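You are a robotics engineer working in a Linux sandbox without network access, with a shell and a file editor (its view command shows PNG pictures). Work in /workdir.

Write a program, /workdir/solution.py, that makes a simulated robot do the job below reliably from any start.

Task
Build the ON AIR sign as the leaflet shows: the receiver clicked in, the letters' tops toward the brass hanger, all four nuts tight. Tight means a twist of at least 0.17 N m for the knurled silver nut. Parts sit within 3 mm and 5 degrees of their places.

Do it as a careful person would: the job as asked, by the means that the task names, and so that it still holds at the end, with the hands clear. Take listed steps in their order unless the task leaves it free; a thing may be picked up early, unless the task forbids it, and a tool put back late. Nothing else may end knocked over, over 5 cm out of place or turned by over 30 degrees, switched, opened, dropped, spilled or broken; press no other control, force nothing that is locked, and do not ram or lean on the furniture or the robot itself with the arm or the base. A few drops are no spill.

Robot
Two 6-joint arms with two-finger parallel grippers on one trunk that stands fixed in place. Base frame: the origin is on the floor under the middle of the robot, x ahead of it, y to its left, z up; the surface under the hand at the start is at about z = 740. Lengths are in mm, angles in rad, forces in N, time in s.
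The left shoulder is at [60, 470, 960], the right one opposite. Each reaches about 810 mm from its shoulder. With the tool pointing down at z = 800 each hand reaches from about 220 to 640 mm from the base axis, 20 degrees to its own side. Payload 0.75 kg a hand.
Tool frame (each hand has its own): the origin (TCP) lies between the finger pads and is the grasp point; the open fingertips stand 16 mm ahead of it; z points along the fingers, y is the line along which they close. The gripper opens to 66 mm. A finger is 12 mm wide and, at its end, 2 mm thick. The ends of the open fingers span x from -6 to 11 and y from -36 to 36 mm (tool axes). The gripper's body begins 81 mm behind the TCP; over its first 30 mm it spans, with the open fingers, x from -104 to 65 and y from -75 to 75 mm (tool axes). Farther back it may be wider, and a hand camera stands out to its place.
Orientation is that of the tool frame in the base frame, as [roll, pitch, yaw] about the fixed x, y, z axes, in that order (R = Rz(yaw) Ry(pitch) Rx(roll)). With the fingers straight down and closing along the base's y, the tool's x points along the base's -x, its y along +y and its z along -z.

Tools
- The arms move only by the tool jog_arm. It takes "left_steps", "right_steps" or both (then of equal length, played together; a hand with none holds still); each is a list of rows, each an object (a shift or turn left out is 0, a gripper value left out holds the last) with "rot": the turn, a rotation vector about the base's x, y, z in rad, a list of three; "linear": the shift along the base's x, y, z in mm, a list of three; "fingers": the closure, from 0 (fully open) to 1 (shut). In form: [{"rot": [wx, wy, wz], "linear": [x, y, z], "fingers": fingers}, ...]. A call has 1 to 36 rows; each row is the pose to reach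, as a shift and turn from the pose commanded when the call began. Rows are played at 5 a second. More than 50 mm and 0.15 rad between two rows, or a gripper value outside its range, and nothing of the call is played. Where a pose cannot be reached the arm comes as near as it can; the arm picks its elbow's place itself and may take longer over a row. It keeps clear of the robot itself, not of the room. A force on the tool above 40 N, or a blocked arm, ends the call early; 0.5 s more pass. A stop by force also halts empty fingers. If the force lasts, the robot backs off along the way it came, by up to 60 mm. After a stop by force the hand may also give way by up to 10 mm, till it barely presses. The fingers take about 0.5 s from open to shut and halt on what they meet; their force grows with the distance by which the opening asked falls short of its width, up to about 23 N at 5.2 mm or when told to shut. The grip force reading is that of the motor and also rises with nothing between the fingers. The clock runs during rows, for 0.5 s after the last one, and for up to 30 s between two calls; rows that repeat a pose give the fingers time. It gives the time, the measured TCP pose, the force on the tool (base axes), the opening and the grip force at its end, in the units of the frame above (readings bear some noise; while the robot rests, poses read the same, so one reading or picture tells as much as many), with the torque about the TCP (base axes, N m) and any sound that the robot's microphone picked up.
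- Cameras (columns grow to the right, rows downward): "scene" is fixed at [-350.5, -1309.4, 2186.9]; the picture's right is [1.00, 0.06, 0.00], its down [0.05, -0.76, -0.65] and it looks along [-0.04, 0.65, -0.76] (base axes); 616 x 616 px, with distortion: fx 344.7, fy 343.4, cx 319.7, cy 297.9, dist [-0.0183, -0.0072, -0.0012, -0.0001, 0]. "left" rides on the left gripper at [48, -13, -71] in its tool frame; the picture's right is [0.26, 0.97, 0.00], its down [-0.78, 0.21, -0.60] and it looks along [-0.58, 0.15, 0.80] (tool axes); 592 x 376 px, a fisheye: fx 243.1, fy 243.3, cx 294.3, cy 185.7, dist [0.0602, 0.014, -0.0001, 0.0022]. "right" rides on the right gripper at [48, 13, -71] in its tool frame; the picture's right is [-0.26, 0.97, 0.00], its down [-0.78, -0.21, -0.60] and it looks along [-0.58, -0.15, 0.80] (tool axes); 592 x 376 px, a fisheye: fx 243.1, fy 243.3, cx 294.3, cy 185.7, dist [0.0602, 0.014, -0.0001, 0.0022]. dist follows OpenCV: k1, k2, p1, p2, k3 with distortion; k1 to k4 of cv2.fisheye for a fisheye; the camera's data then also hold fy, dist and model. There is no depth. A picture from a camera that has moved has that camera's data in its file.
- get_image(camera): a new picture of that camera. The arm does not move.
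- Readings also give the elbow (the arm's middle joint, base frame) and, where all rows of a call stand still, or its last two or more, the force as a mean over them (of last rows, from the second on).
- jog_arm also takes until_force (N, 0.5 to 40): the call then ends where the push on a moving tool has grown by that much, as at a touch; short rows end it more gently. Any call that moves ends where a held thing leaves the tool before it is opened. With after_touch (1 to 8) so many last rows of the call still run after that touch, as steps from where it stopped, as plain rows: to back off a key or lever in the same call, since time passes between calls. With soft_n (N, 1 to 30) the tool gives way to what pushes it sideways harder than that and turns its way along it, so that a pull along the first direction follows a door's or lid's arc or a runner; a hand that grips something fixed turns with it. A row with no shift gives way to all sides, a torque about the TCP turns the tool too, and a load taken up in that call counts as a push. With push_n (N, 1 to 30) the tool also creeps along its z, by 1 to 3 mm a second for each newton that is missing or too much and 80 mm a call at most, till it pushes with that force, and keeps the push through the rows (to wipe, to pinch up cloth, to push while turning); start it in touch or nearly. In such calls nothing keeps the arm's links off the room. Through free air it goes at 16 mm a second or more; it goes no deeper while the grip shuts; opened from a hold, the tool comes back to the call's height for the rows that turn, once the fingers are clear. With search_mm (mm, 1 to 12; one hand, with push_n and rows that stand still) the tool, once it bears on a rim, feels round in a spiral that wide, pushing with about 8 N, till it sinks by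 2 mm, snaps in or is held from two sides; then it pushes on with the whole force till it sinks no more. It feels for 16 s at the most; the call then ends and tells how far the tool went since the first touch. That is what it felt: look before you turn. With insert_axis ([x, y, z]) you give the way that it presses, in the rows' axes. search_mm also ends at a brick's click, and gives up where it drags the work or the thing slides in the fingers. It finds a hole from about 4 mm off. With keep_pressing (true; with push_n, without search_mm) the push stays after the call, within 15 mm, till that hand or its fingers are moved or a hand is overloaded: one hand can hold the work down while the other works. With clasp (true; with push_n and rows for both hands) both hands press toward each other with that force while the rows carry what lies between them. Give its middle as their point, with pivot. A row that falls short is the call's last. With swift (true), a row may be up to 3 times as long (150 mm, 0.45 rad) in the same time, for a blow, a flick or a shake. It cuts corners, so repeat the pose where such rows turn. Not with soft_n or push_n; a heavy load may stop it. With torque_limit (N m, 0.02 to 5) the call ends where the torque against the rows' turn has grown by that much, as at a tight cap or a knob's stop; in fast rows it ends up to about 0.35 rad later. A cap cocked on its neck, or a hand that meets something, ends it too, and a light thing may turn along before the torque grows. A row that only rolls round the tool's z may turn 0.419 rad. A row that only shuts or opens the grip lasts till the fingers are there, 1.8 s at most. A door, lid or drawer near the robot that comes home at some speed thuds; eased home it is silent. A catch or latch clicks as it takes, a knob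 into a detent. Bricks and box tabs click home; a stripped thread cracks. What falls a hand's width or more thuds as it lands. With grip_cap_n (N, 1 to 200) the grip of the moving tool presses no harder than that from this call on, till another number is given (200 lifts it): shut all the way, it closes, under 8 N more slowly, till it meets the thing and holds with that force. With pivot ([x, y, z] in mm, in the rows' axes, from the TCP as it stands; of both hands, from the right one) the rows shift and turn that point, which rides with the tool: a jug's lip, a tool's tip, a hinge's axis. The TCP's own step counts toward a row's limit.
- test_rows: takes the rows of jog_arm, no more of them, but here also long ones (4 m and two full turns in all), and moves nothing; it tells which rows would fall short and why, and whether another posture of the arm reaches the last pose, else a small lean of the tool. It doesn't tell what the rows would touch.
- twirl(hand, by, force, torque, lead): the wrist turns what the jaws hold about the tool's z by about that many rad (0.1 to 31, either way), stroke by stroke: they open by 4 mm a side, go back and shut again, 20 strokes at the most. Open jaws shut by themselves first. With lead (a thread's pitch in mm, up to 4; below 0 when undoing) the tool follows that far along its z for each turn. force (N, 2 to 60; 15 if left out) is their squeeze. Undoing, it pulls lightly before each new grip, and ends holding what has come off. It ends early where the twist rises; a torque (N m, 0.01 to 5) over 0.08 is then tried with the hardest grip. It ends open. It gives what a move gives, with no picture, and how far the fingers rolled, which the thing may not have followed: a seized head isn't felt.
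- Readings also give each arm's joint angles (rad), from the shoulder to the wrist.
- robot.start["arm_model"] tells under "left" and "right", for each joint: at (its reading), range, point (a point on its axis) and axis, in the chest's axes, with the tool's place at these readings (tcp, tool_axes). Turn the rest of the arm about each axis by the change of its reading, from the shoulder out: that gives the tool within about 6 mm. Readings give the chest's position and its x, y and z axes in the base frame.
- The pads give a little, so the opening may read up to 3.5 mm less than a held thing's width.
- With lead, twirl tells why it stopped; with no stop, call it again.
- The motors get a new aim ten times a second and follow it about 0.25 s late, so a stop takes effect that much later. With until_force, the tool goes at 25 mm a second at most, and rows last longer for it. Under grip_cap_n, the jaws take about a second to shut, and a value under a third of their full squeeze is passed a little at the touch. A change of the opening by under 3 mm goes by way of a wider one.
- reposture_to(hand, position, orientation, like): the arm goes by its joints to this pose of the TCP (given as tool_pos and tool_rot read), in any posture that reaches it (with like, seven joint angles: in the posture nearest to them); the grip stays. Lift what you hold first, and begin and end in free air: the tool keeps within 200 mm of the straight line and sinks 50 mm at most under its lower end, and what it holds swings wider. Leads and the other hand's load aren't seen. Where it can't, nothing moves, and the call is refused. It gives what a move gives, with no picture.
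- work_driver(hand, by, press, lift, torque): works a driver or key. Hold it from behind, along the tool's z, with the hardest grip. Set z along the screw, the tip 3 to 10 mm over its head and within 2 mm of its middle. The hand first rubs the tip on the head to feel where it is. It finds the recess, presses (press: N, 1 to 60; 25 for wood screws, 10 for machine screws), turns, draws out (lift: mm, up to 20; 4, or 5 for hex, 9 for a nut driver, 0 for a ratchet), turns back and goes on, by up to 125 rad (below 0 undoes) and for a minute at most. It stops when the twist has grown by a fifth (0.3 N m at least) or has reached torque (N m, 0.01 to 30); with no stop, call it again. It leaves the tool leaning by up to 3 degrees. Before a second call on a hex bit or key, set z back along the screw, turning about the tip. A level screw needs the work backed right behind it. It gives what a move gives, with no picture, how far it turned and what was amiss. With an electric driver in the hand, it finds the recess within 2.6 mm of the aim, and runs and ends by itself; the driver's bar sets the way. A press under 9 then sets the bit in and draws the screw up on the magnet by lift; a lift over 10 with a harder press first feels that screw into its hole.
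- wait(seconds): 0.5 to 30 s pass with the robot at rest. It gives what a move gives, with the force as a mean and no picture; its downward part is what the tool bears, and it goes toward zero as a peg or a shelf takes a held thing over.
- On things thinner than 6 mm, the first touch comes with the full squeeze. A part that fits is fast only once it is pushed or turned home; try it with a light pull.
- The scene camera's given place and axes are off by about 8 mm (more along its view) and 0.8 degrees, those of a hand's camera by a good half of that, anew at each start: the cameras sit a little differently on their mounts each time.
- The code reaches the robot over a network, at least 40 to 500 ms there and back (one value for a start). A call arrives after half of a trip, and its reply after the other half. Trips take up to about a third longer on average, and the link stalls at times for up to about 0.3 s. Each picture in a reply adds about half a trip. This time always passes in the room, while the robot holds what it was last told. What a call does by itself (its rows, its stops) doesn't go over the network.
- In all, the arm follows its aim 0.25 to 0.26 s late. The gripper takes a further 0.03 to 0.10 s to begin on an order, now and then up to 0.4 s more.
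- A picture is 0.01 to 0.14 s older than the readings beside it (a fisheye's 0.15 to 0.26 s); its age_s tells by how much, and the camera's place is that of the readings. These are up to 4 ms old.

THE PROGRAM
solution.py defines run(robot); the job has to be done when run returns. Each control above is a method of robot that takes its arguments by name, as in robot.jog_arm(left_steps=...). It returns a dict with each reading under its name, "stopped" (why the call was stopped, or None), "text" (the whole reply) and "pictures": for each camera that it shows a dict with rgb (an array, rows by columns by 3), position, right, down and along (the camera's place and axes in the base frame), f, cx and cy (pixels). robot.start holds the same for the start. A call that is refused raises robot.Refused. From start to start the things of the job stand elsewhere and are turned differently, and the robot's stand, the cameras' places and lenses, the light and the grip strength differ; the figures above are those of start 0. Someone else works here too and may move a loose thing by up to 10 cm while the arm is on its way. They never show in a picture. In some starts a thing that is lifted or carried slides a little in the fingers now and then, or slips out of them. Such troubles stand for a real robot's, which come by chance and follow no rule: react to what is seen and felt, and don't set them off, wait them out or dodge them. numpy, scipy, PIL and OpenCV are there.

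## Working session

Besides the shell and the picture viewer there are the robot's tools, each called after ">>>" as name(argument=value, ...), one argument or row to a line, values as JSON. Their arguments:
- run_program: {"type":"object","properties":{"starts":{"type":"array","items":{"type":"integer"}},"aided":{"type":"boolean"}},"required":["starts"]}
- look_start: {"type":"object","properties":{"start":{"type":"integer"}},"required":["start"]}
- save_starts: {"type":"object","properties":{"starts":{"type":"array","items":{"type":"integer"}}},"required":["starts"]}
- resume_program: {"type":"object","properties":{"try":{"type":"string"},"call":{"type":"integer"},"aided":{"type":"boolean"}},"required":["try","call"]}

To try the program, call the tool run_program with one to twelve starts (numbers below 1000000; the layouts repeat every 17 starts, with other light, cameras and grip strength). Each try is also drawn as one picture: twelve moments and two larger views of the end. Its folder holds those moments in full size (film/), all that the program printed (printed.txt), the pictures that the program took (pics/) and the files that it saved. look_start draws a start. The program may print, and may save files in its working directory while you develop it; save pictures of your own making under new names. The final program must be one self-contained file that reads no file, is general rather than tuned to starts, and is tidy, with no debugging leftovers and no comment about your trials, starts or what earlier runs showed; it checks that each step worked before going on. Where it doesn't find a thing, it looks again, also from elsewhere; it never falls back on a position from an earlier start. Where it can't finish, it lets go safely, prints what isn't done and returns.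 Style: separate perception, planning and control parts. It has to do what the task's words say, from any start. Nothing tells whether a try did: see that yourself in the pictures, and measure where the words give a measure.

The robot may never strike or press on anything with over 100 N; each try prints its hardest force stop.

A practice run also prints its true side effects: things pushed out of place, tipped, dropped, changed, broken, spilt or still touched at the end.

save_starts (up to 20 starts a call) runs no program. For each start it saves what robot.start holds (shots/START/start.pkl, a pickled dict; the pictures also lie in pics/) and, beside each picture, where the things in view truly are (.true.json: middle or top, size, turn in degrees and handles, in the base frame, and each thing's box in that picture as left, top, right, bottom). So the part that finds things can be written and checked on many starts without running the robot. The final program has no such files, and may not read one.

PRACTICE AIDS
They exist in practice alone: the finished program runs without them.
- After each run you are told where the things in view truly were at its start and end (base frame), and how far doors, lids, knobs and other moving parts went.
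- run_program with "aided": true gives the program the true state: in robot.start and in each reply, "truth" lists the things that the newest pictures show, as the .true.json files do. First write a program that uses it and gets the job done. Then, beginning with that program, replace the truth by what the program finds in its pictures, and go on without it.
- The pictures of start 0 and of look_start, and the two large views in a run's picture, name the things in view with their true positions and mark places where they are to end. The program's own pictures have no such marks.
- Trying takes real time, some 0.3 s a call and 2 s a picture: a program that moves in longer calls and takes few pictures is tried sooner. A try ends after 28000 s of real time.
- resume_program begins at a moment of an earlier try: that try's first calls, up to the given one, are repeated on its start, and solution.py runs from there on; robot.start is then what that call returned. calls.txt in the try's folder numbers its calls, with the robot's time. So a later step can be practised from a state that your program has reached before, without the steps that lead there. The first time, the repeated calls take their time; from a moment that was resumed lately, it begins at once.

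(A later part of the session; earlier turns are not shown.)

>>> run_program(
  starts=[102,103,104,105,106,107,108,109,110,111,112,113],
  aided=true,
)

```text
start 102: the program ran to its end; ended at 2625 s after 1404 calls; force stops 17, the hardest at 48 N; side effects: none; picture: runs/011_start102/film.png
truly, at the start (base frame, mm): studded back board middle [473.0, -115.0, 774.0], turned -91.0 degrees; gold frame middle [495.0, 190.0, 757.0], turned -90.0 degrees; lettered clear plate middle [492.0, -442.0, 759.0], turned 72.0 degrees; long silver spacer middle [314.0, 126.0, 752.0], turned -136.0 degrees; short black spacer middle [292.0, 72.0, 747.0], turned -123.0 degrees; long silver spacer middle [347.0, -156.0, 752.0], turned 145.0 degrees; short black spacer middle [349.0, -264.0, 747.0], turned -14.0 degrees; long silver spacer middle [241.0, 162.0, 752.0], turned -100.0 degrees; short black spacer middle [444.0, 48.0, 747.0], turned -152.0 degrees; long silver spacer middle [354.0, -330.0, 752.0], turned -100.0 degrees; short black spacer middle [272.0, -436.0, 747.0], turned -129.0 degrees; white receiver middle [325.0, -97.0, 748.0], turned -106.0 degrees; knurled silver nut middle [318.0, 170.0, 747.0], turned -9.0 degrees; knurled silver nut middle [279.0, -328.0, 747.0], turned 93.0 degrees; knurled silver nut middle [606.0, 32.0, 747.0], turned 114.0 degrees; knurled silver nut middle [250.0, -200.0, 747.0], turned 160.0 degrees
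truly, at the end (base frame, mm): studded back board middle [334.0, 2.0, 774.0], turned -84.0 degrees; gold frame middle [322.0, 2.0, 781.0], turned -85.0 degrees; lettered clear plate middle [323.0, 1.0, 806.0], turned -84.0 degrees; long silver spacer middle [388.0, -77.0, 766.0], turned 106.0 degrees; short black spacer middle [272.0, -89.0, 791.0], turned 128.0 degrees; long silver spacer middle [254.0, 79.0, 766.0], turned 150.0 degrees; short black spacer middle [256.0, 79.0, 791.0], turned 81.0 degrees; long silver spacer middle [271.0, -88.0, 766.0], turned 53.0 degrees; white receiver middle [304.0, -1.0, 763.0], turned -84.0 degrees; knurled silver nut middle [367.0, 175.0, 747.0], turned -29.0 degrees; knurled silver nut middle [271.0, -88.0, 809.0], turned -107.0 degrees; shipping label middle [458.0, 555.0, 815.0], turned -90.0 degrees; label feeder middle [496.0, 555.0, 777.0], turned -90.0 degrees; teal mailer right inner wall middle [365.0, 706.0, 741.0], turned to 0.0 degrees (shut 90.0, open 0.0); teal mailer right wall top middle [365.0, 740.0, 741.0], turned to 0.0 degrees (shut 90.0, open 0.0); teal mailer right front ear middle [279.0, 785.0, 741.0], turned to -0.0 degrees (shut 90.0, open 0.0)
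truly, parts that move: teal mailer right inner wall turns from 90 (shut) to 0 (open) degrees: 0 at the start, 0 to 0 on the way, 0 at the end; teal mailer right wall top turns from 90 (shut) to 0 (open) degrees: 0 at the start, 0 to 0 on the way, 0 at the end; teal mailer right outer wall turns from 90 (shut) to 0 (open) degrees: -0 at the start, -0 to -0 on the way, -0 at the end; teal mailer right back ear turns from 90 (shut) to 0 (open) degrees: 0 at the start, 0 to 0 on the way, 0 at the end; teal mailer right front ear turns from 90 (shut) to 0 (open) degrees: -0 at the start, -0 to -0 on the way, -0 at the end
arm stopped: stopped in row 5 (left hand): the force on the tool passed its limit at 40 N (the readings are from after the stop); the commanded pose is now the measured one
Setback: the left arm stopped: stopped in row 3 (left hand): the force on the tool passed its limit at 42 N (the readings are from after the stop); the commanded pose is now the measured one
Setback: the left arm stopped: stopped in row 3 (left hand): the force on the tool passed its limit at 40 N (the readings are from after the stop); the commanded pose is now the measured one
Setback: the left arm stopped: stopped in row 3 (left hand): the force on the tool passed its limit at 40 N (the readings are from after the stop); the commanded pose is now the measured one
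Setback: the left arm stopped: stopped in row 4 (left hand): the force on the tool passed its limit at 40 N (the readings are from after the stop); the commanded pose is now the measured one
Setback: the left arm stopped: stopped in row 4 (left hand): the force on the tool passed its limit at 44 N (the readings are from after the stop); the commanded pose is now the measured one
Setback: the left arm stopped: stopped in row 3 (left hand): the force on the tool passed its limit at 40 N (the readings are from after the stop); the commanded pose is now the measured one
Setback: the left arm stopped: stopped in row 3 (left hand): the force on the tool passed its limit at 47 N (the readings are from after the stop); the commanded pose is now the measured one
Setback: the left arm stopped: stopped in row 3 (left hand): the force on the tool passed its limit at 48 N (the readings are from after the stop); the commanded pose is now the measured one
Setback: the left arm stopped: stopped in row 3 (left hand): the force on the tool passed its limit at 47 N (the readings are from after the stop); the commanded pose is now the measured one
Setback: the left arm stopped: stopped in row 4 (left hand): the force on the tool passed its limit at 40 N (the readings are from after the stop); the commanded pose is now the measured one
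Setback: the left arm stopped: stopped in row 3 (left hand): the force on the tool passed its limit at 40 N (the readings are from after the stop); the commanded pose is now the measured one
Setback: the left arm stopped: stopped in row 3 (left hand): the force on the tool passed its limit at 40 N (the readings are from after the stop); the commanded pose is now the measured one
Not done: knurled nut, knurled nut

start 103: the program ran to its end; ended at 3123 s after 1409 calls; force stops 15, the hardest at 42 N; side effects: none; picture: runs/011_start103/film.png
truly, at the start (base frame, mm): studded back board middle [509.0, -26.0, 774.0], turned 130.0 degrees; gold frame middle [545.0, 240.0, 757.0], turned -90.0 degrees; lettered clear plate middle [467.0, -407.0, 759.0], turned -83.0 degrees; long silver spacer middle [351.0, 180.0, 752.0], turned 28.0 degrees; short black spacer middle [424.0, 248.0, 747.0], turned 111.0 degrees; long silver spacer middle [302.0, 28.0, 752.0], turned -117.0 degrees; short black spacer middle [377.0, -421.0, 747.0], turned 41.0 degrees; long silver spacer middle [389.0, -190.0, 752.0], turned 173.0 degrees; short black spacer middle [343.0, 56.0, 747.0], turned -171.0 degrees; long silver spacer middle [306.0, 97.0, 752.0], turned 141.0 degrees; short black spacer middle [321.0, -291.0, 747.0], turned 132.0 degrees; white receiver middle [333.0, -50.0, 748.0], turned -103.0 degrees; knurled silver nut middle [363.0, 238.0, 747.0], turned 11.0 degrees; knurled silver nut middle [408.0, -370.0, 747.0], turned -166.0 degrees; knurled silver nut middle [298.0, 189.0, 747.0], turned 53.0 degrees; knurled silver nut middle [343.0, -227.0, 747.0], turned 6.0 degrees
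truly, at the end (base frame, mm): studded back board middle [326.0, -28.0, 774.0], turned 107.0 degrees; gold frame middle [339.0, -25.0, 781.0], turned -73.0 degrees; lettered clear plate middle [337.0, -23.0, 806.0], turned 108.0 degrees; long silver spacer middle [307.0, -122.0, 766.0], turned 54.0 degrees; short black spacer middle [307.0, -122.0, 791.0], turned -60.0 degrees; white receiver middle [355.0, -19.0, 763.0], turned -73.0 degrees; knurled silver nut middle [380.0, 233.0, 747.0], turned 15.0 degrees; knurled silver nut middle [408.0, -370.0, 747.0], turned -166.0 degrees; knurled silver nut middle [306.0, -122.0, 809.0], turned 116.0 degrees; shipping label middle [508.0, 605.0, 815.0], turned -90.0 degrees; label feeder middle [546.0, 605.0, 777.0], turned -90.0 degrees; teal mailer right inner wall middle [415.0, 756.0, 741.0], turned to 0.0 degrees (shut 90.0, open 0.0)
truly, parts that move: teal mailer right inner wall turns from 90 (shut) to 0 (open) degrees: 0 at the start, 0 to 0 on the way, 0 at the end; teal mailer right wall top turns from 90 (shut) to 0 (open) degrees: 0 at the start, 0 to 0 on the way, 0 at the end
r the stop); the commanded pose is now the measured one
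Setback: the left arm stopped: stopped in row 3 (left hand): the force on the tool passed its limit at 40 N (the readings are from after the stop); the commanded pose is now the measured one
Setback: the left arm stopped: stopped in row 6 (left hand): the force on the tool passed its limit at 40 N (the readings are from after the stop); the commanded pose is now the measured one
Setback: the left arm stopped: stopped in row 5 (left hand): the force on the tool passed its limit at 40 N (the readings are from after the stop); the commanded pose is now the measured one
Setback: the left arm stopped: stopped in row 2 (left hand): the force on the tool passed its limit at 42 N (the readings are from after the stop); the commanded pose is now the measured one
Setback: the left arm stopped: stopped in row 4 (left hand): the force on the tool passed its limit at 40 N (the readings are from after the stop); the commanded pose is now the measured one
Setback: the knurled nut was no longer in its place
Setback: the left arm stopped: stopped in row 6 (left hand): the force on the tool passed its limit at 40 N (the readings are from after the stop); the commanded pose is now the measured one
Setback: the left arm stopped: stopped in row 6 (left hand): the force on the tool passed its limit at 40 N (the readings are from after the stop); the commanded pose is now the measured one
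Setback: the left arm stopped: stopped in row 7 (left hand): the force on the tool passed its limit at 40 N (the readings are from after the stop); the commanded pose is now the measured one
Setback: the left arm stopped: stopped in row 3 (left hand): the force on the tool passed its limit at 40 N (the readings are from after the stop); the commanded pose is now the measured one
Setback: the knurled nut was no longer in its place
Setback: the left arm stopped: stopped in row 4 (left hand): the force on the tool passed its limit at 40 N (the readings are from after the stop); the commanded pose is now the measured one
Setback: the left arm stopped: stopped in row 5 (left hand): the force on the tool passed its limit at 40 N (the readings are from after the stop); the commanded pose is now the measured one
Setback: the left arm stopped: stopped in row 4 (left hand): the force on the tool passed its limit at 40 N (the readings are from after the stop); the commanded pose is now the measured one
Not done: knurled nut, knurled nut, knurled nut

start 104: the simulator could not run this start; take another

start 105: the program ran to its end; ended at 2707 s after 1577 calls; force stops 15, the hardest at 40 N; side effects: none; picture: runs/011_start105/film.png
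truly, at the start (base frame, mm): studded back board middle [457.0, 32.0, 774.0], turned 85.0 degrees; gold frame middle [495.0, 290.0, 757.0], turned -90.0 degrees; lettered clear plate middle [460.0, -316.0, 762.0], turned 33.0 degrees; long silver spacer middle [590.0, 113.0, 752.0], turned 57.0 degrees; short black spacer middle [437.0, 433.0, 747.0], turned -90.0 degrees; long silver spacer middle [600.0, -54.0, 752.0], turned 79.0 degrees; short black spacer middle [292.0, -209.0, 747.0], turned 111.0 degrees; long silver spacer middle [296.0, 287.0, 752.0], turned -16.0 degrees; short black spacer middle [325.0, 32.0, 747.0], turned 73.0 degrees; long silver spacer middle [499.0, -114.0, 752.0], turned 116.0 degrees; short black spacer middle [236.0, -122.0, 747.0], turned 19.0 degrees; white receiver middle [347.0, 211.0, 748.0], turned -40.0 degrees; knurled silver nut middle [271.0, 239.0, 747.0], turned 46.0 degrees; knurled silver nut middle [583.0, 25.0, 747.0], turned 175.0 degrees; knurled silver nut middle [302.0, 152.0, 747.0], turned 54.0 degrees; knurled silver nut middle [301.0, -295.0, 747.0], turned 124.0 degrees
truly, at the end (base frame, mm): studded back board middle [339.0, -9.0, 774.0], turned 83.0 degrees; gold frame middle [352.0, -11.0, 781.0], turned -97.0 degrees; lettered clear plate middle [352.0, -11.0, 806.0], turned 83.0 degrees; short black spacer middle [304.0, 79.0, 791.0], turned 100.0 degrees; long silver spacer middle [420.0, 65.0, 766.0], turned 165.0 degrees; long silver spacer middle [304.0, 80.0, 766.0], turned -157.0 degrees; short black spacer middle [421.0, 65.0, 791.0], turned 93.0 degrees; long silver spacer middle [283.0, -86.0, 766.0], turned -102.0 degrees; short black spacer middle [283.0, -86.0, 791.0], turned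 134.0 degrees; white receiver middle [369.0, -13.0, 763.0], turned -97.0 degrees; knurled silver nut middle [303.0, 80.0, 809.0], turned -30.0 degrees; knurled silver nut middle [583.0, 25.0, 747.0], turned 175.0 degrees; knurled silver nut middle [285.0, 161.0, 747.0], turned 76.0 degrees; label feeder middle [496.0, 655.0, 777.0], turned -90.0 degrees
truly, parts that move: teal mailer right inner wall turns from 90 (shut) to 0 (open) degrees: 0 at the start, 0 to 0 on the way, 0 at the end; teal mailer right outer wall turns from 90 (shut) to 0 (open) degrees: -0 at the start, -0 to -0 on the way, -0 at the end
stopped in row 4 (left hand): the force on the tool passed its limit at 40 N (the readings are from after the stop); the commanded pose is now the measured one
Setback: the left arm stopped: stopped in row 3 (left hand): the force on the tool passed its limit at 40 N (the readings are from after the stop); the commanded pose is now the measured one
Setback: the left arm stopped: stopped in row 4 (left hand): the force on the tool passed its limit at 40 N (the readings are from after the stop); the commanded pose is now the measured one
Setback: the left arm stopped: stopped in row 7 (left hand): the force on the tool passed its limit at 40 N (the readings are from after the stop); the commanded pose is now the measured one
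Setback: the left arm stopped: stopped in row 3 (left hand): the force on the tool passed its limit at 40 N (the readings are from after the stop); the commanded pose is now the measured one
Setback: the left arm stopped: stopped in row 3 (left hand): the force on the tool passed its limit at 40 N (the readings are from after the stop); the commanded pose is now the measured one
Setback: the left arm stopped: stopped in row 3 (left hand): the force on the tool passed its limit at 40 N (the readings are from after the stop); the commanded pose is now the measured one
Setback: the left arm stopped: stopped in row 5 (left hand): the force on the tool passed its limit at 40 N (the readings are from after the stop); the commanded pose is now the measured one
Setback: the left arm stopped: stopped in row 4 (left hand): the force on the tool passed its limit at 40 N (the readings are from after the stop); the commanded pose is now the measured one
Setback: the left arm stopped: stopped in row 3 (left hand): the force on the tool passed its limit at 40 N (the readings are from after the stop); the commanded pose is now the measured one
Setback: the left arm stopped: stopped in row 4 (left hand): the force on the tool passed its limit at 40 N (the readings are from after the stop); the commanded pose is now the measured one
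Setback: the left arm stopped: stopped in row 4 (left hand): the force on the tool passed its limit at 40 N (the readings are from after the stop); the commanded pose is now the measured one
Setback: the left arm stopped: stopped in row 5 (left hand): the force on the tool passed its limit at 40 N (the readings are from after the stop); the commanded pose is now the measured one
Not done: knurled nut, knurled nut, knurled nut

start 106: the program ran to its end; ended at 2398 s after 1450 calls; force stops 0; side effects: none; picture: runs/011_start106/film.png
truly, at the start (base frame, mm): studded back board middle [543.0, 20.0, 774.0], turned -5.0 degrees; gold frame middle [545.0, 340.0, 757.0], turned -90.0 degrees; lettered clear plate middle [428.0, -187.0, 759.0], turned -174.0 degrees; long silver spacer middle [359.0, 133.0, 752.0], turned 70.0 degrees; short black spacer middle [490.0, 176.0, 747.0], turned -93.0 degrees; long silver spacer middle [290.0, 6.0, 752.0], turned -11.0 degrees; short black spacer middle [419.0, -360.0, 747.0], turned 22.0 degrees; long silver spacer middle [358.0, 203.0, 752.0], turned 18.0 degrees; short black spacer middle [338.0, 310.0, 747.0], turned -11.0 degrees; long silver spacer middle [377.0, -350.0, 752.0], turned 134.0 degrees; short black spacer middle [288.0, -309.0, 747.0], turned 164.0 degrees; white receiver middle [352.0, 56.0, 748.0], turned 141.0 degrees; knurled silver nut middle [299.0, 167.0, 747.0], turned 9.0 degrees; knurled silver nut middle [350.0, 2.0, 747.0], turned -180.0 degrees; knurled silver nut middle [386.0, 360.0, 747.0], turned -67.0 degrees; knurled silver nut middle [347.0, -55.0, 747.0], turned -148.0 degrees
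truly, at the end (base frame, mm): studded back board middle [329.0, 11.0, 774.0], turned -5.0 degrees; gold frame middle [329.0, -2.0, 781.0], turned 175.0 degrees; lettered clear plate middle [328.0, -2.0, 806.0], turned -5.0 degrees; long silver spacer middle [417.0, 49.0, 766.0], turned -160.0 degrees; short black spacer middle [417.0, 50.0, 791.0], turned 22.0 degrees; long silver spacer middle [238.0, -52.0, 766.0], turned -177.0 degrees; short black spacer middle [250.0, 64.0, 791.0], turned 106.0 degrees; white receiver middle [327.0, -19.0, 764.0], turned -5.0 degrees; knurled silver nut middle [250.0, 65.0, 809.0], turned 63.0 degrees; knurled silver nut middle [239.0, -53.0, 809.0], turned -72.0 degrees; knurled silver nut middle [417.0, 50.0, 809.0], turned -32.0 degrees; knurled silver nut middle [407.0, -68.0, 809.0], turned -44.0 degrees; shipping label middle [508.0, 705.0, 815.0], turned -90.0 degrees; label feeder middle [546.0, 705.0, 777.0], turned -90.0 degrees
Setback: the knurled nut was no longer in its place
Setback: the knurled nut has slid in the fingers
The sign is built.

start 107: the program ran to its end; ended at 2530 s after 1321 calls; force stops 16, the hardest at 47 N; side effects: none; picture: runs/011_start107/film.png
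truly, at the start (base frame, mm): studded back board middle [475.0, 46.0, 774.0], turned -98.0 degrees; gold frame middle [545.0, 340.0, 757.0], turned -90.0 degrees; lettered clear plate middle [525.0, -291.0, 759.0], turned -171.0 degrees; long silver spacer middle [604.0, 203.0, 752.0], turned -5.0 degrees; short black spacer middle [439.0, 223.0, 747.0], turned 152.0 degrees; long silver spacer middle [373.0, -359.0, 752.0], turned -99.0 degrees; short black spacer middle [398.0, -239.0, 747.0], turned -121.0 degrees; long silver spacer middle [333.0, 25.0, 752.0], turned -166.0 degrees; short black spacer middle [414.0, 280.0, 747.0], turned 75.0 degrees; long silver spacer middle [313.0, -216.0, 752.0], turned 166.0 degrees; short black spacer middle [294.0, 75.0, 747.0], turned 1.0 degrees; white receiver middle [315.0, -86.0, 748.0], turned 119.0 degrees; knurled silver nut middle [396.0, 374.0, 747.0], turned 139.0 degrees; knurled silver nut middle [371.0, -139.0, 747.0], turned -172.0 degrees; knurled silver nut middle [305.0, 376.0, 747.0], turned -123.0 degrees; knurled silver nut middle [377.0, -312.0, 747.0], turned -85.0 degrees
truly, at the end (base frame, mm): studded back board middle [368.0, 5.0, 774.0], turned -76.0 degrees; gold frame middle [357.0, 3.0, 781.0], turned -76.0 degrees; lettered clear plate middle [356.0, 4.0, 806.0], turned -76.0 degrees; short black spacer middle [393.0, 99.0, 791.0], turned -166.0 degrees; short black spacer middle [433.0, -64.0, 791.0], turned -94.0 degrees; long silver spacer middle [319.0, -92.0, 766.0], turned -46.0 degrees; short black spacer middle [319.0, -93.0, 791.0], turned 107.0 degrees; white receiver middle [339.0, -2.0, 763.0], turned 103.0 degrees; knurled silver nut middle [279.0, 70.0, 814.0],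 turned -20.0 degrees; knurled silver nut middle [374.0, -145.0, 747.0], turned -166.0 degrees; knurled silver nut middle [319.0, -93.0, 809.0], turned 52.0 degrees; shipping label middle [508.0, 705.0, 815.0], turned -90.0 degrees; label feeder middle [546.0, 705.0, 777.0], turned -90.0 degrees
imit at 46 N (the readings are from after the stop); the commanded pose is now the measured one
Setback: the left arm stopped: stopped in row 3 (left hand): the force on the tool passed its limit at 46 N (the readings are from after the stop); the commanded pose is now the measured one
Setback: the left arm stopped: stopped in row 4 (left hand): the force on the tool passed its limit at 40 N (the readings are from after the stop); the commanded pose is now the measured one
Setback: the left arm stopped: stopped in row 3 (left hand): the force on the tool passed its limit at 40 N (the readings are from after the stop); the commanded pose is now the measured one
Setback: the left arm stopped: stopped in row 4 (left hand): the force on the tool passed its limit at 42 N (the readings are from after the stop); the commanded pose is now the measured one
Setback: the nut came off its stud
Setback: the right arm stopped: stopped in row 6 (right hand): the force on the tool passed its limit at 40 N (the readings are from after the stop); the commanded pose is now the measured one
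Setback: the right arm stopped: stopped in row 6 (right hand): the force on the tool passed its limit at 40 N (the readings are from after the stop); the commanded pose is now the measured one
Setback: the right arm stopped: stopped in row 6 (right hand): the force on the tool passed its limit at 40 N (the readings are from after the stop); the commanded pose is now the measured one
Setback: the right arm stopped: stopped in row 6 (right hand): the force on the tool passed its limit at 40 N (the readings are from after the stop); the commanded pose is now the measured one
Setback: the right arm stopped: stopped in row 6 (right hand): the force on the tool passed its limit at 40 N (the readings are from after the stop); the commanded pose is now the measured one
Setback: the right arm stopped: stopped in row 3 (right hand): the force on the tool passed its limit at 46 N (the readings are from after the stop); the commanded pose is now the measured one
Setback: the right arm stopped: stopped in row 5 (right hand): the force on the tool passed its limit at 40 N (the readings are from after the stop); the commanded pose is now the measured one
Setback: the right arm stopped: stopped in row 4 (right hand): the force on the tool passed its limit at 40 N (the readings are from after the stop); the commanded pose is now the measured one
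Not done: knurled nut, knurled nut, knurled nut, knurled nut

start 108: the program ran to its end; ended at 1443 s after 804 calls; force stops 17, the hardest at 60 N; side effects: air cap0 is still touched; air cap2 is still touched; picture: runs/011_start108/film.png
truly, at the start (base frame, mm): studded back board middle [418.0, -42.0, 774.0], turned -83.0 degrees; gold frame middle [495.0, 240.0, 757.0], turned -90.0 degrees; lettered clear plate middle [432.0, -396.0, 759.0], turned 87.0 degrees; long silver spacer middle [555.0, -24.0, 752.0], turned 22.0 degrees; short black spacer middle [254.0, 118.0, 747.0], turned 169.0 degrees; long silver spacer middle [543.0, -169.0, 752.0], turned 105.0 degrees; short black spacer middle [487.0, -193.0, 747.0], turned 16.0 degrees; long silver spacer middle [292.0, -40.0, 752.0], turned -114.0 degrees; short black spacer middle [334.0, 217.0, 747.0], turned 94.0 degrees; long silver spacer middle [294.0, -451.0, 752.0], turned 52.0 degrees; short black spacer middle [341.0, -201.0, 747.0], turned -171.0 degrees; white receiver middle [274.0, 24.0, 748.0], turned -11.0 degrees; knurled silver nut middle [320.0, 372.0, 747.0], turned 48.0 degrees; knurled silver nut middle [250.0, -102.0, 747.0], turned 139.0 degrees; knurled silver nut middle [299.0, 275.0, 747.0], turned 126.0 degrees; knurled silver nut middle [248.0, -337.0, 747.0], turned -118.0 degrees
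truly, at the end (base frame, mm): studded back board middle [336.0, 119.0, 774.0], turned -136.0 degrees; gold frame middle [328.0, 127.0, 781.0], turned -136.0 degrees; lettered clear plate middle [328.0, 129.0, 806.0], turned -136.0 degrees; short black spacer middle [348.0, 228.0, 791.0], turned -84.0 degrees; white receiver middle [315.0, 141.0, 763.0], turned -137.0 degrees; knurled silver nut middle [320.0, 372.0, 762.0], turned 50.0 degrees; knurled silver nut middle [319.0, 372.0, 748.0], turned 60.0 degrees; shipping label middle [458.0, 605.0, 815.0], turned -90.0 degrees; label feeder middle [496.0, 605.0, 777.0], turned -90.0 degrees; teal mailer right inner wall middle [365.0, 756.0, 741.0], turned to 0.0 degrees (shut 90.0, open 0.0); teal mailer right wall top middle [365.0, 790.0, 741.0], turned to 0.0 degrees (shut 90.0, open 0.0)
truly, parts that move: teal mailer right inner wall turns from 90 (shut) to 0 (open) degrees: 0 at the start, 0 to 0 on the way, 0 at the end; teal mailer right wall top turns from 90 (shut) to 0 (open) degrees: 0 at the start, 0 to 0 on the way, 0 at the end
stopped in row 5 (left hand): the force on the tool passed its limit at 60 N (the readings are from after the stop); the commanded pose is now the measured one
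Setback: the left arm stopped: stopped in row 6 (left hand): the force on the tool passed its limit at 48 N (the readings are from after the stop); the commanded pose is now the measured one
Setback: the left arm stopped: stopped in row 6 (left hand): the force on the tool passed its limit at 47 N (the readings are from after the stop); the commanded pose is now the measured one
Setback: the left arm stopped: stopped in row 6 (left hand): the force on the tool passed its limit at 50 N (the readings are from after the stop); the commanded pose is now the measured one
Setback: the left arm stopped: stopped in row 6 (left hand): the force on the tool passed its limit at 53 N (the readings are from after the stop); the commanded pose is now the measured one
Setback: the left arm stopped: stopped in row 6 (left hand): the force on the tool passed its limit at 54 N (the readings are from after the stop); the commanded pose is now the measured one
Setback: the left arm stopped: stopped in row 6 (left hand): the force on the tool passed its limit at 48 N (the readings are from after the stop); the commanded pose is now the measured one
Setback: the left arm stopped: stopped in row 6 (left hand): the force on the tool passed its limit at 51 N (the readings are from after the stop); the commanded pose is now the measured one
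Setback: the left arm stopped: stopped in row 6 (left hand): the force on the tool passed its limit at 49 N (the readings are from after the stop); the commanded pose is now the measured one
Setback: the left arm stopped: stopped in row 6 (left hand): the force on the tool passed its limit at 53 N (the readings are from after the stop); the commanded pose is now the measured one
Setback: the left arm stopped: stopped in row 6 (left hand): the force on the tool passed its limit at 50 N (the readings are from after the stop); the commanded pose is now the measured one
Setback: the left arm stopped: stopped in row 6 (left hand): the force on the tool passed its limit at 50 N (the readings are from after the stop); the commanded pose is now the measured one
Setback: the left arm stopped: stopped in row 6 (left hand): the force on the tool passed its limit at 54 N (the readings are from after the stop); the commanded pose is now the measured one
Not done: knurled nut, knurled nut, knurled nut

start 109: the program ran to its end; ended at 2654 s after 1412 calls; force stops 14, the hardest at 40 N; side effects: none; picture: runs/011_start109/film.png
truly, at the start (base frame, mm): studded back board middle [477.0, 198.0, 774.0], turned 179.0 degrees; gold frame middle [545.0, 440.0, 757.0], turned -90.0 degrees; lettered clear plate middle [542.0, -149.0, 762.0], turned 113.0 degrees; long silver spacer middle [298.0, 271.0, 752.0], turned 107.0 degrees; short black spacer middle [425.0, 355.0, 747.0], turned -119.0 degrees; long silver spacer middle [333.0, -45.0, 752.0], turned 173.0 degrees; short black spacer middle [341.0, -121.0, 747.0], turned -167.0 degrees; long silver spacer middle [431.0, 414.0, 752.0], turned -31.0 degrees; short black spacer middle [629.0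, 300.0, 747.0], turned 161.0 degrees; long silver spacer middle [299.0, -104.0, 752.0], turned 173.0 degrees; short black spacer middle [464.0, -199.0, 747.0], turned 41.0 degrees; white receiver middle [314.0, 466.0, 748.0], turned 116.0 degrees; knurled silver nut middle [642.0, 167.0, 747.0], turned 115.0 degrees; knurled silver nut middle [401.0, 47.0, 747.0], turned 29.0 degrees; knurled silver nut middle [343.0, 101.0, 747.0], turned 73.0 degrees; knurled silver nut middle [405.0, -122.0, 747.0], turned -180.0 degrees
truly, at the end (base frame, mm): studded back board middle [329.0, 35.0, 773.0], turned 179.0 degrees; gold frame middle [329.0, 47.0, 780.0], turned 178.0 degrees; lettered clear plate middle [329.0, 46.0, 805.0], turned 179.0 degrees; long silver spacer middle [244.0, -10.0, 764.0], turned 41.0 degrees; short black spacer middle [244.0, -10.0, 789.0], turned 57.0 degrees; short black spacer middle [414.0, 104.0, 791.0], turned -141.0 degrees; short black spacer middle [412.0, -14.0, 791.0], turned -74.0 degrees; white receiver middle [330.0, 65.0, 762.0], turned 179.0 degrees; knurled silver nut middle [642.0, 167.0, 747.0], turned 115.0 degrees; knurled silver nut middle [368.0, -188.0, 747.0], turned 0.0 degrees; knurled silver nut middle [246.0, 108.0, 807.0], turned 155.0 degrees; knurled silver nut middle [243.0, -10.0, 807.0], turned 52.0 degrees
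ings are from after the stop); the commanded pose is now the measured one
Setback: the right arm stopped: stopped in row 6 (right hand): the force on the tool passed its limit at 40 N (the readings are from after the stop); the commanded pose is now the measured one
Setback: the right arm stopped: stopped in row 7 (right hand): the force on the tool passed its limit at 40 N (the readings are from after the stop); the commanded pose is now the measured one
Setback: the right arm stopped: stopped in row 4 (right hand): the force on the tool passed its limit at 40 N (the readings are from after the stop); the commanded pose is now the measured one
Setback: the right arm stopped: stopped in row 7 (right hand): the force on the tool passed its limit at 40 N (the readings are from after the stop); the commanded pose is now the measured one
Setback: the right arm stopped: stopped in row 6 (right hand): the force on the tool passed its limit at 40 N (the readings are from after the stop); the commanded pose is now the measured one
Setback: the right arm stopped: stopped in row 6 (right hand): the force on the tool passed its limit at 40 N (the readings are from after the stop); the commanded pose is now the measured one
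Setback: the right arm stopped: stopped in row 4 (right hand): the force on the tool passed its limit at 40 N (the readings are from after the stop); the commanded pose is now the measured one
Setback: the right arm stopped: stopped in row 4 (right hand): the force on the tool passed its limit at 40 N (the readings are from after the stop); the commanded pose is now the measured one
Setback: the right arm stopped: stopped in row 7 (right hand): the force on the tool passed its limit at 40 N (the readings are from after the stop); the commanded pose is now the measured one
Setback: the right arm stopped: stopped in row 8 (right hand): the force on the tool passed its limit at 40 N (the readings are from after the stop); the commanded pose is now the measured one
Setback: the knurled nut has slid in the fingers
Setback: the right arm stopped: stopped in row 3 (right hand): the force on the tool passed its limit at 40 N (the readings are from after the stop); the commanded pose is now the measured one
Setback: the right arm stopped: stopped in row 6 (right hand): the force on the tool passed its limit at 40 N (the readings are from after the stop); the commanded pose is now the measured one
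Not done: knurled nut, knurled nut, knurled nut, knurled nut

start 110: the program ran to its end; ended at 1604 s after 851 calls; force stops 0; side effects: none; picture: runs/011_start110/film.png
truly, at the start (base frame, mm): studded back board middle [535.0, -74.0, 774.0], turned -167.0 degrees; gold frame middle [545.0, 240.0, 757.0], turned -90.0 degrees; lettered clear plate middle [447.0, -309.0, 762.0], turned -98.0 degrees; long silver spacer middle [409.0, 279.0, 752.0], turned -150.0 degrees; short black spacer middle [381.0, -113.0, 747.0], turned -92.0 degrees; long silver spacer middle [341.0, -121.0, 752.0], turned -39.0 degrees; short black spacer middle [386.0, -29.0, 747.0], turned 46.0 degrees; long silver spacer middle [435.0, 118.0, 752.0], turned 148.0 degrees; short black spacer middle [555.0, 70.0, 747.0], turned -178.0 degrees; long silver spacer middle [325.0, -360.0, 752.0], turned 9.0 degrees; short black spacer middle [408.0, -393.0, 747.0], turned 7.0 degrees; white receiver middle [626.0, 75.0, 748.0], turned -61.0 degrees; knurled silver nut middle [411.0, 375.0, 747.0], turned 85.0 degrees; knurled silver nut middle [296.0, -145.0, 747.0], turned -156.0 degrees; knurled silver nut middle [358.0, 174.0, 747.0], turned 164.0 degrees; knurled silver nut middle [320.0, -9.0, 747.0], turned 105.0 degrees
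truly, at the end (base frame, mm): studded back board middle [329.0, -6.0, 774.0], turned 162.0 degrees; gold frame middle [333.0, 5.0, 781.0], turned 162.0 degrees; lettered clear plate middle [332.0, 6.0, 806.0], turned 162.0 degrees; short black spacer middle [395.0, -76.0, 791.0], turned 107.0 degrees; long silver spacer middle [235.0, -25.0, 766.0], turned -177.0 degrees; long silver spacer middle [395.0, -76.0, 766.0], turned -131.0 degrees; short black spacer middle [430.0, 37.0, 791.0], turned 78.0 degrees; white receiver middle [338.0, 23.0, 763.0], turned 162.0 degrees; knurled silver nut middle [395.0, -76.0, 809.0], turned 108.0 degrees; knurled silver nut middle [431.0, 36.0, 809.0], turned -128.0 degrees; shipping label middle [508.0, 605.0, 815.0], turned -90.0 degrees; label feeder middle [546.0, 605.0, 777.0], turned -90.0 degrees; teal mailer right inner wall middle [415.0, 756.0, 741.0], turned to 0.0 degrees (shut 90.0, open 0.0)
truly, parts that move: teal mailer right inner wall turns from 90 (shut) to 0 (open) degrees: 0 at the start, 0 to 0 on the way, 0 at the end; teal mailer right wall top turns from 90 (shut) to 0 (open) degrees: 0 at the start, 0 to 0 on the way, 0 at the end; teal mailer right outer wall turns from 90 (shut) to 0 (open) degrees: -0 at the start, -0 to -0 on the way, -0 at the end
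Setback: the long silver spacer was no longer in its place
Setback: the back board was no longer in its place
The sign is built.

start 111: the simulator could not run this start; take another

start 112: the program ran to its end; ended at 2245 s after 1154 calls; force stops 22, the hardest at 64 N; side effects: air face is still touched; air cap0 is still touched; air cap2 is still touched; picture: runs/011_start112/film.png
truly, at the start (base frame, mm): studded back board middle [433.0, 74.0, 774.0], turned -84.0 degrees; gold frame middle [495.0, 340.0, 757.0], turned -90.0 degrees; lettered clear plate middle [412.0, -294.0, 760.0], turned -179.0 degrees; long silver spacer middle [261.0, 402.0, 752.0], turned -18.0 degrees; short black spacer middle [568.0, 123.0, 747.0], turned -167.0 degrees; long silver spacer middle [291.0, -127.0, 752.0], turned 4.0 degrees; short black spacer middle [516.0, -73.0, 747.0], turned 56.0 degrees; long silver spacer middle [236.0, 248.0, 752.0], turned 109.0 degrees; short black spacer middle [388.0, 279.0, 747.0], turned -43.0 degrees; long silver spacer middle [561.0, 9.0, 752.0], turned 155.0 degrees; short black spacer middle [361.0, -280.0, 747.0], turned -69.0 degrees; white receiver middle [281.0, -41.0, 748.0], turned -26.0 degrees; knurled silver nut middle [331.0, 214.0, 747.0], turned 91.0 degrees; knurled silver nut middle [595.0, -54.0, 747.0], turned -137.0 degrees; knurled silver nut middle [295.0, 156.0, 747.0], turned 147.0 degrees; knurled silver nut middle [355.0, -181.0, 747.0], turned 176.0 degrees
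truly, at the end (base frame, mm): studded back board middle [305.0, 121.0, 775.0], turned -105.0 degrees; gold frame middle [294.0, 125.0, 782.0], turned -105.0 degrees; lettered clear plate middle [294.0, 125.0, 806.0], turned -105.0 degrees; short black spacer middle [258.0, 221.0, 791.0], turned 120.0 degrees; short black spacer middle [371.0, 190.0, 791.0], turned 166.0 degrees; white receiver middle [276.0, 129.0, 763.0], turned 75.0 degrees; knurled silver nut middle [257.0, 221.0, 810.0], turned 121.0 degrees; knurled silver nut middle [595.0, -54.0, 747.0], turned -137.0 degrees; knurled silver nut middle [259.0, 218.0, 824.0], turned 134.0 degrees
topped in row 4 (left hand): the force on the tool passed its limit at 42 N (the readings are from after the stop); the commanded pose is now the measured one
Setback: the left arm stopped: stopped in row 5 (left hand): the force on the tool passed its limit at 40 N (the readings are from after the stop); the commanded pose is now the measured one
Setback: the left arm stopped: stopped in row 16 (left hand): the force on the tool passed its limit at 64 N (the readings are from after the stop); the commanded pose is now the measured one
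Setback: the left arm stopped: stopped in row 5 (left hand): the force on the tool passed its limit at 64 N (the readings are from after the stop); the commanded pose is now the measured one
Setback: the left arm stopped: stopped in row 5 (left hand): the force on the tool passed its limit at 56 N (the readings are from after the stop); the commanded pose is now the measured one
Setback: the left arm stopped: stopped in row 5 (left hand): the force on the tool passed its limit at 46 N (the readings are from after the stop); the commanded pose is now the measured one
Setback: the left arm stopped: stopped in row 5 (left hand): the force on the tool passed its limit at 61 N (the readings are from after the stop); the commanded pose is now the measured one
Setback: the left arm stopped: stopped in row 5 (left hand): the force on the tool passed its limit at 47 N (the readings are from after the stop); the commanded pose is now the measured one
Setback: the left arm stopped: stopped in row 4 (left hand): the force on the tool passed its limit at 57 N (the readings are from after the stop); the commanded pose is now the measured one
Setback: the left arm stopped: stopped in row 5 (left hand): the force on the tool passed its limit at 48 N (the readings are from after the stop); the commanded pose is now the measured one
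Setback: the left arm stopped: stopped in row 5 (left hand): the force on the tool passed its limit at 59 N (the readings are from after the stop); the commanded pose is now the measured one
Setback: the left arm stopped: stopped in row 4 (left hand): the force on the tool passed its limit at 48 N (the readings are from after the stop); the commanded pose is now the measured one
Setback: the left arm stopped: stopped in row 5 (left hand): the force on the tool passed its limit at 57 N (the readings are from after the stop); the commanded pose is now the measured one
Not done: knurled nut, knurled nut, knurled nut

start 113: the program ran to its end; ended at 1512 s after 845 calls; force stops 20, the hardest at 61 N; side effects: air face is still touched; air cap1 is still touched; picture: runs/011_start113/film.png
truly, at the start (base frame, mm): studded back board middle [451.0, -49.0, 774.0], turned -90.0 degrees; gold frame middle [495.0, 190.0, 757.0], turned -90.0 degrees; lettered clear plate middle [485.0, -386.0, 762.0], turned 135.0 degrees; long silver spacer middle [290.0, -168.0, 752.0], turned -79.0 degrees; short black spacer middle [571.0, -61.0, 747.0], turned -105.0 degrees; long silver spacer middle [246.0, -38.0, 752.0], turned 140.0 degrees; short black spacer middle [320.0, -349.0, 747.0], turned 66.0 degrees; long silver spacer middle [357.0, 233.0, 752.0], turned 49.0 degrees; short black spacer middle [291.0, 276.0, 747.0], turned 108.0 degrees; short black spacer middle [297.0, 41.0, 747.0], turned 78.0 degrees; white receiver middle [300.0, -128.0, 748.0], turned -4.0 degrees; knurled silver nut middle [339.0, 123.0, 747.0], turned -137.0 degrees; knurled silver nut middle [301.0, -276.0, 747.0], turned 61.0 degrees; knurled silver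 nut middle [303.0, -38.0, 747.0], turned 40.0 degrees; knurled silver nut middle [478.0, -188.0, 747.0], turned 78.0 degrees
truly, at the end (base frame, mm): studded back board middle [317.0, -106.0, 775.0], turned -167.0 degrees; gold frame middle [316.0, -95.0, 782.0], turned -167.0 degrees; lettered clear plate middle [314.0, -95.0, 806.0], turned -167.0 degrees; long silver spacer middle [220.0, -56.0, 767.0], turned -23.0 degrees; short black spacer middle [245.0, -171.0, 791.0], turned -110.0 degrees; long silver spacer middle [384.0, -18.0, 767.0], turned -40.0 degrees; short black spacer middle [220.0, -56.0, 791.0], turned 153.0 degrees; short black spacer middle [410.0, -133.0, 791.0], turned 73.0 degrees; white receiver middle [311.0, -77.0, 763.0], turned -167.0 degrees; knurled silver nut middle [249.0, -165.0, 823.0], turned -116.0 degrees; knurled silver nut middle [246.0, -171.0, 809.0], turned 106.0 degrees; knurled silver nut middle [383.0, -18.0, 810.0], turned -42.0 degrees; knurled silver nut middle [220.0, -56.0, 809.0], turned 64.0 degrees; shipping label middle [458.0, 555.0, 815.0], turned -90.0 degrees; label feeder middle [496.0, 555.0, 777.0], turned -90.0 degrees; teal mailer right inner wall middle [365.0, 706.0, 741.0], turned to 0.0 degrees (shut 90.0, open 0.0)
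truly, parts that move: teal mailer right inner wall turns from 90 (shut) to 0 (open) degrees: 0 at the start, 0 to 0 on the way, 0 at the end; teal mailer right wall top turns from 90 (shut) to 0 (open) degrees: 0 at the start, 0 to 0 on the way, 0 at the end; teal mailer right outer wall turns from 90 (shut) to 0 (open) degrees: -0 at the start, -0 to -0 on the way, -0 at the end; teal mailer right front ear turns from 90 (shut) to 0 (open) degrees: -0 at the start, -0 to -0 on the way, -0 at the end
and): the force on the tool passed its limit at 46 N (the readings are from after the stop); the commanded pose is now the measured one
Setback: the right arm stopped: stopped in row 5 (right hand): the force on the tool passed its limit at 61 N (the readings are from after the stop); the commanded pose is now the measured one
Setback: the right arm stopped: stopped in row 5 (right hand): the force on the tool passed its limit at 52 N (the readings are from after the stop); the commanded pose is now the measured one
Setback: the right arm stopped: stopped in row 5 (right hand): the force on the tool passed its limit at 47 N (the readings are from after the stop); the commanded pose is now the measured one
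Setback: the right arm stopped: stopped in row 4 (right hand): the force on the tool passed its limit at 40 N (the readings are from after the stop); the commanded pose is now the measured one
Setback: the right arm stopped: stopped in row 4 (right hand): the force on the tool passed its limit at 40 N (the readings are from after the stop); the commanded pose is now the measured one
Setback: the right arm stopped: stopped in row 5 (right hand): the force on the tool passed its limit at 46 N (the readings are from after the stop); the commanded pose is now the measured one
Setback: the right arm stopped: stopped in row 5 (right hand): the force on the tool passed its limit at 47 N (the readings are from after the stop); the commanded pose is now the measured one
Setback: the right arm stopped: stopped in row 5 (right hand): the force on the tool passed its limit at 46 N (the readings are from after the stop); the commanded pose is now the measured one
Setback: the right arm stopped: stopped in row 5 (right hand): the force on the tool passed its limit at 46 N (the readings are from after the stop); the commanded pose is now the measured one
Setback: the right arm stopped: stopped in row 5 (right hand): the force on the tool passed its limit at 47 N (the readings are from after the stop); the commanded pose is now the measured one
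Setback: the right arm stopped: stopped in row 5 (right hand): the force on the tool passed its limit at 46 N (the readings are from after the stop); the commanded pose is now the measured one
Setback: the right arm stopped: stopped in row 5 (right hand): the force on the tool passed its limit at 46 N (the readings are from after the stop); the commanded pose is now the measured one
Not done: knurled nut, knurled nut, knurled nut
```

```bash
cd /workdir; ls; ls runs | tail -15; wc -l src/*.py
```

```text
an2.py
ba2.py
ba3.py
ba4.py
board.py
board2.py
build.sh
cal.py
data.py
dv.py
edge.py
explib.py
fing.py
frame.py
jm.py
kin.py
lay.py
lg.py
old
pics
runs
shots
solution.py
src
start0
t1.py
t10.py
t11.py
t12.py
t13.py
t14.py
t15.py
t16.py
t17.py
t18.py
t19.py
t2.py
t20.py
t21.py
t22.py
t23.py
t24.py
t3.py
t4.py
t5.py
t6.py
t7.py
t8.py
t9.py
tb.py
tmp
toy.py
tt.py
view.py
x1.py
x2.py
x3.py
x4.py
x5.py
009_start2
010_start3
010_start6
011_start102
011_start103
011_start104
011_start105
011_start106
011_start107
011_start108
011_start109
011_start110
011_start111
011_start112
011_start113
   162 src/a_geometry.py
    72 src/b_kit.py
   369 src/c_edges.py
    75 src/d_calib.py
    89 src/dev.py
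   267 src/e_find.py
   214 src/f_scene.py
   406 src/g_plan.py
   216 src/h_control.py
   210 src/i_handling.py
   283 src/j_job.py
  2363 total
```

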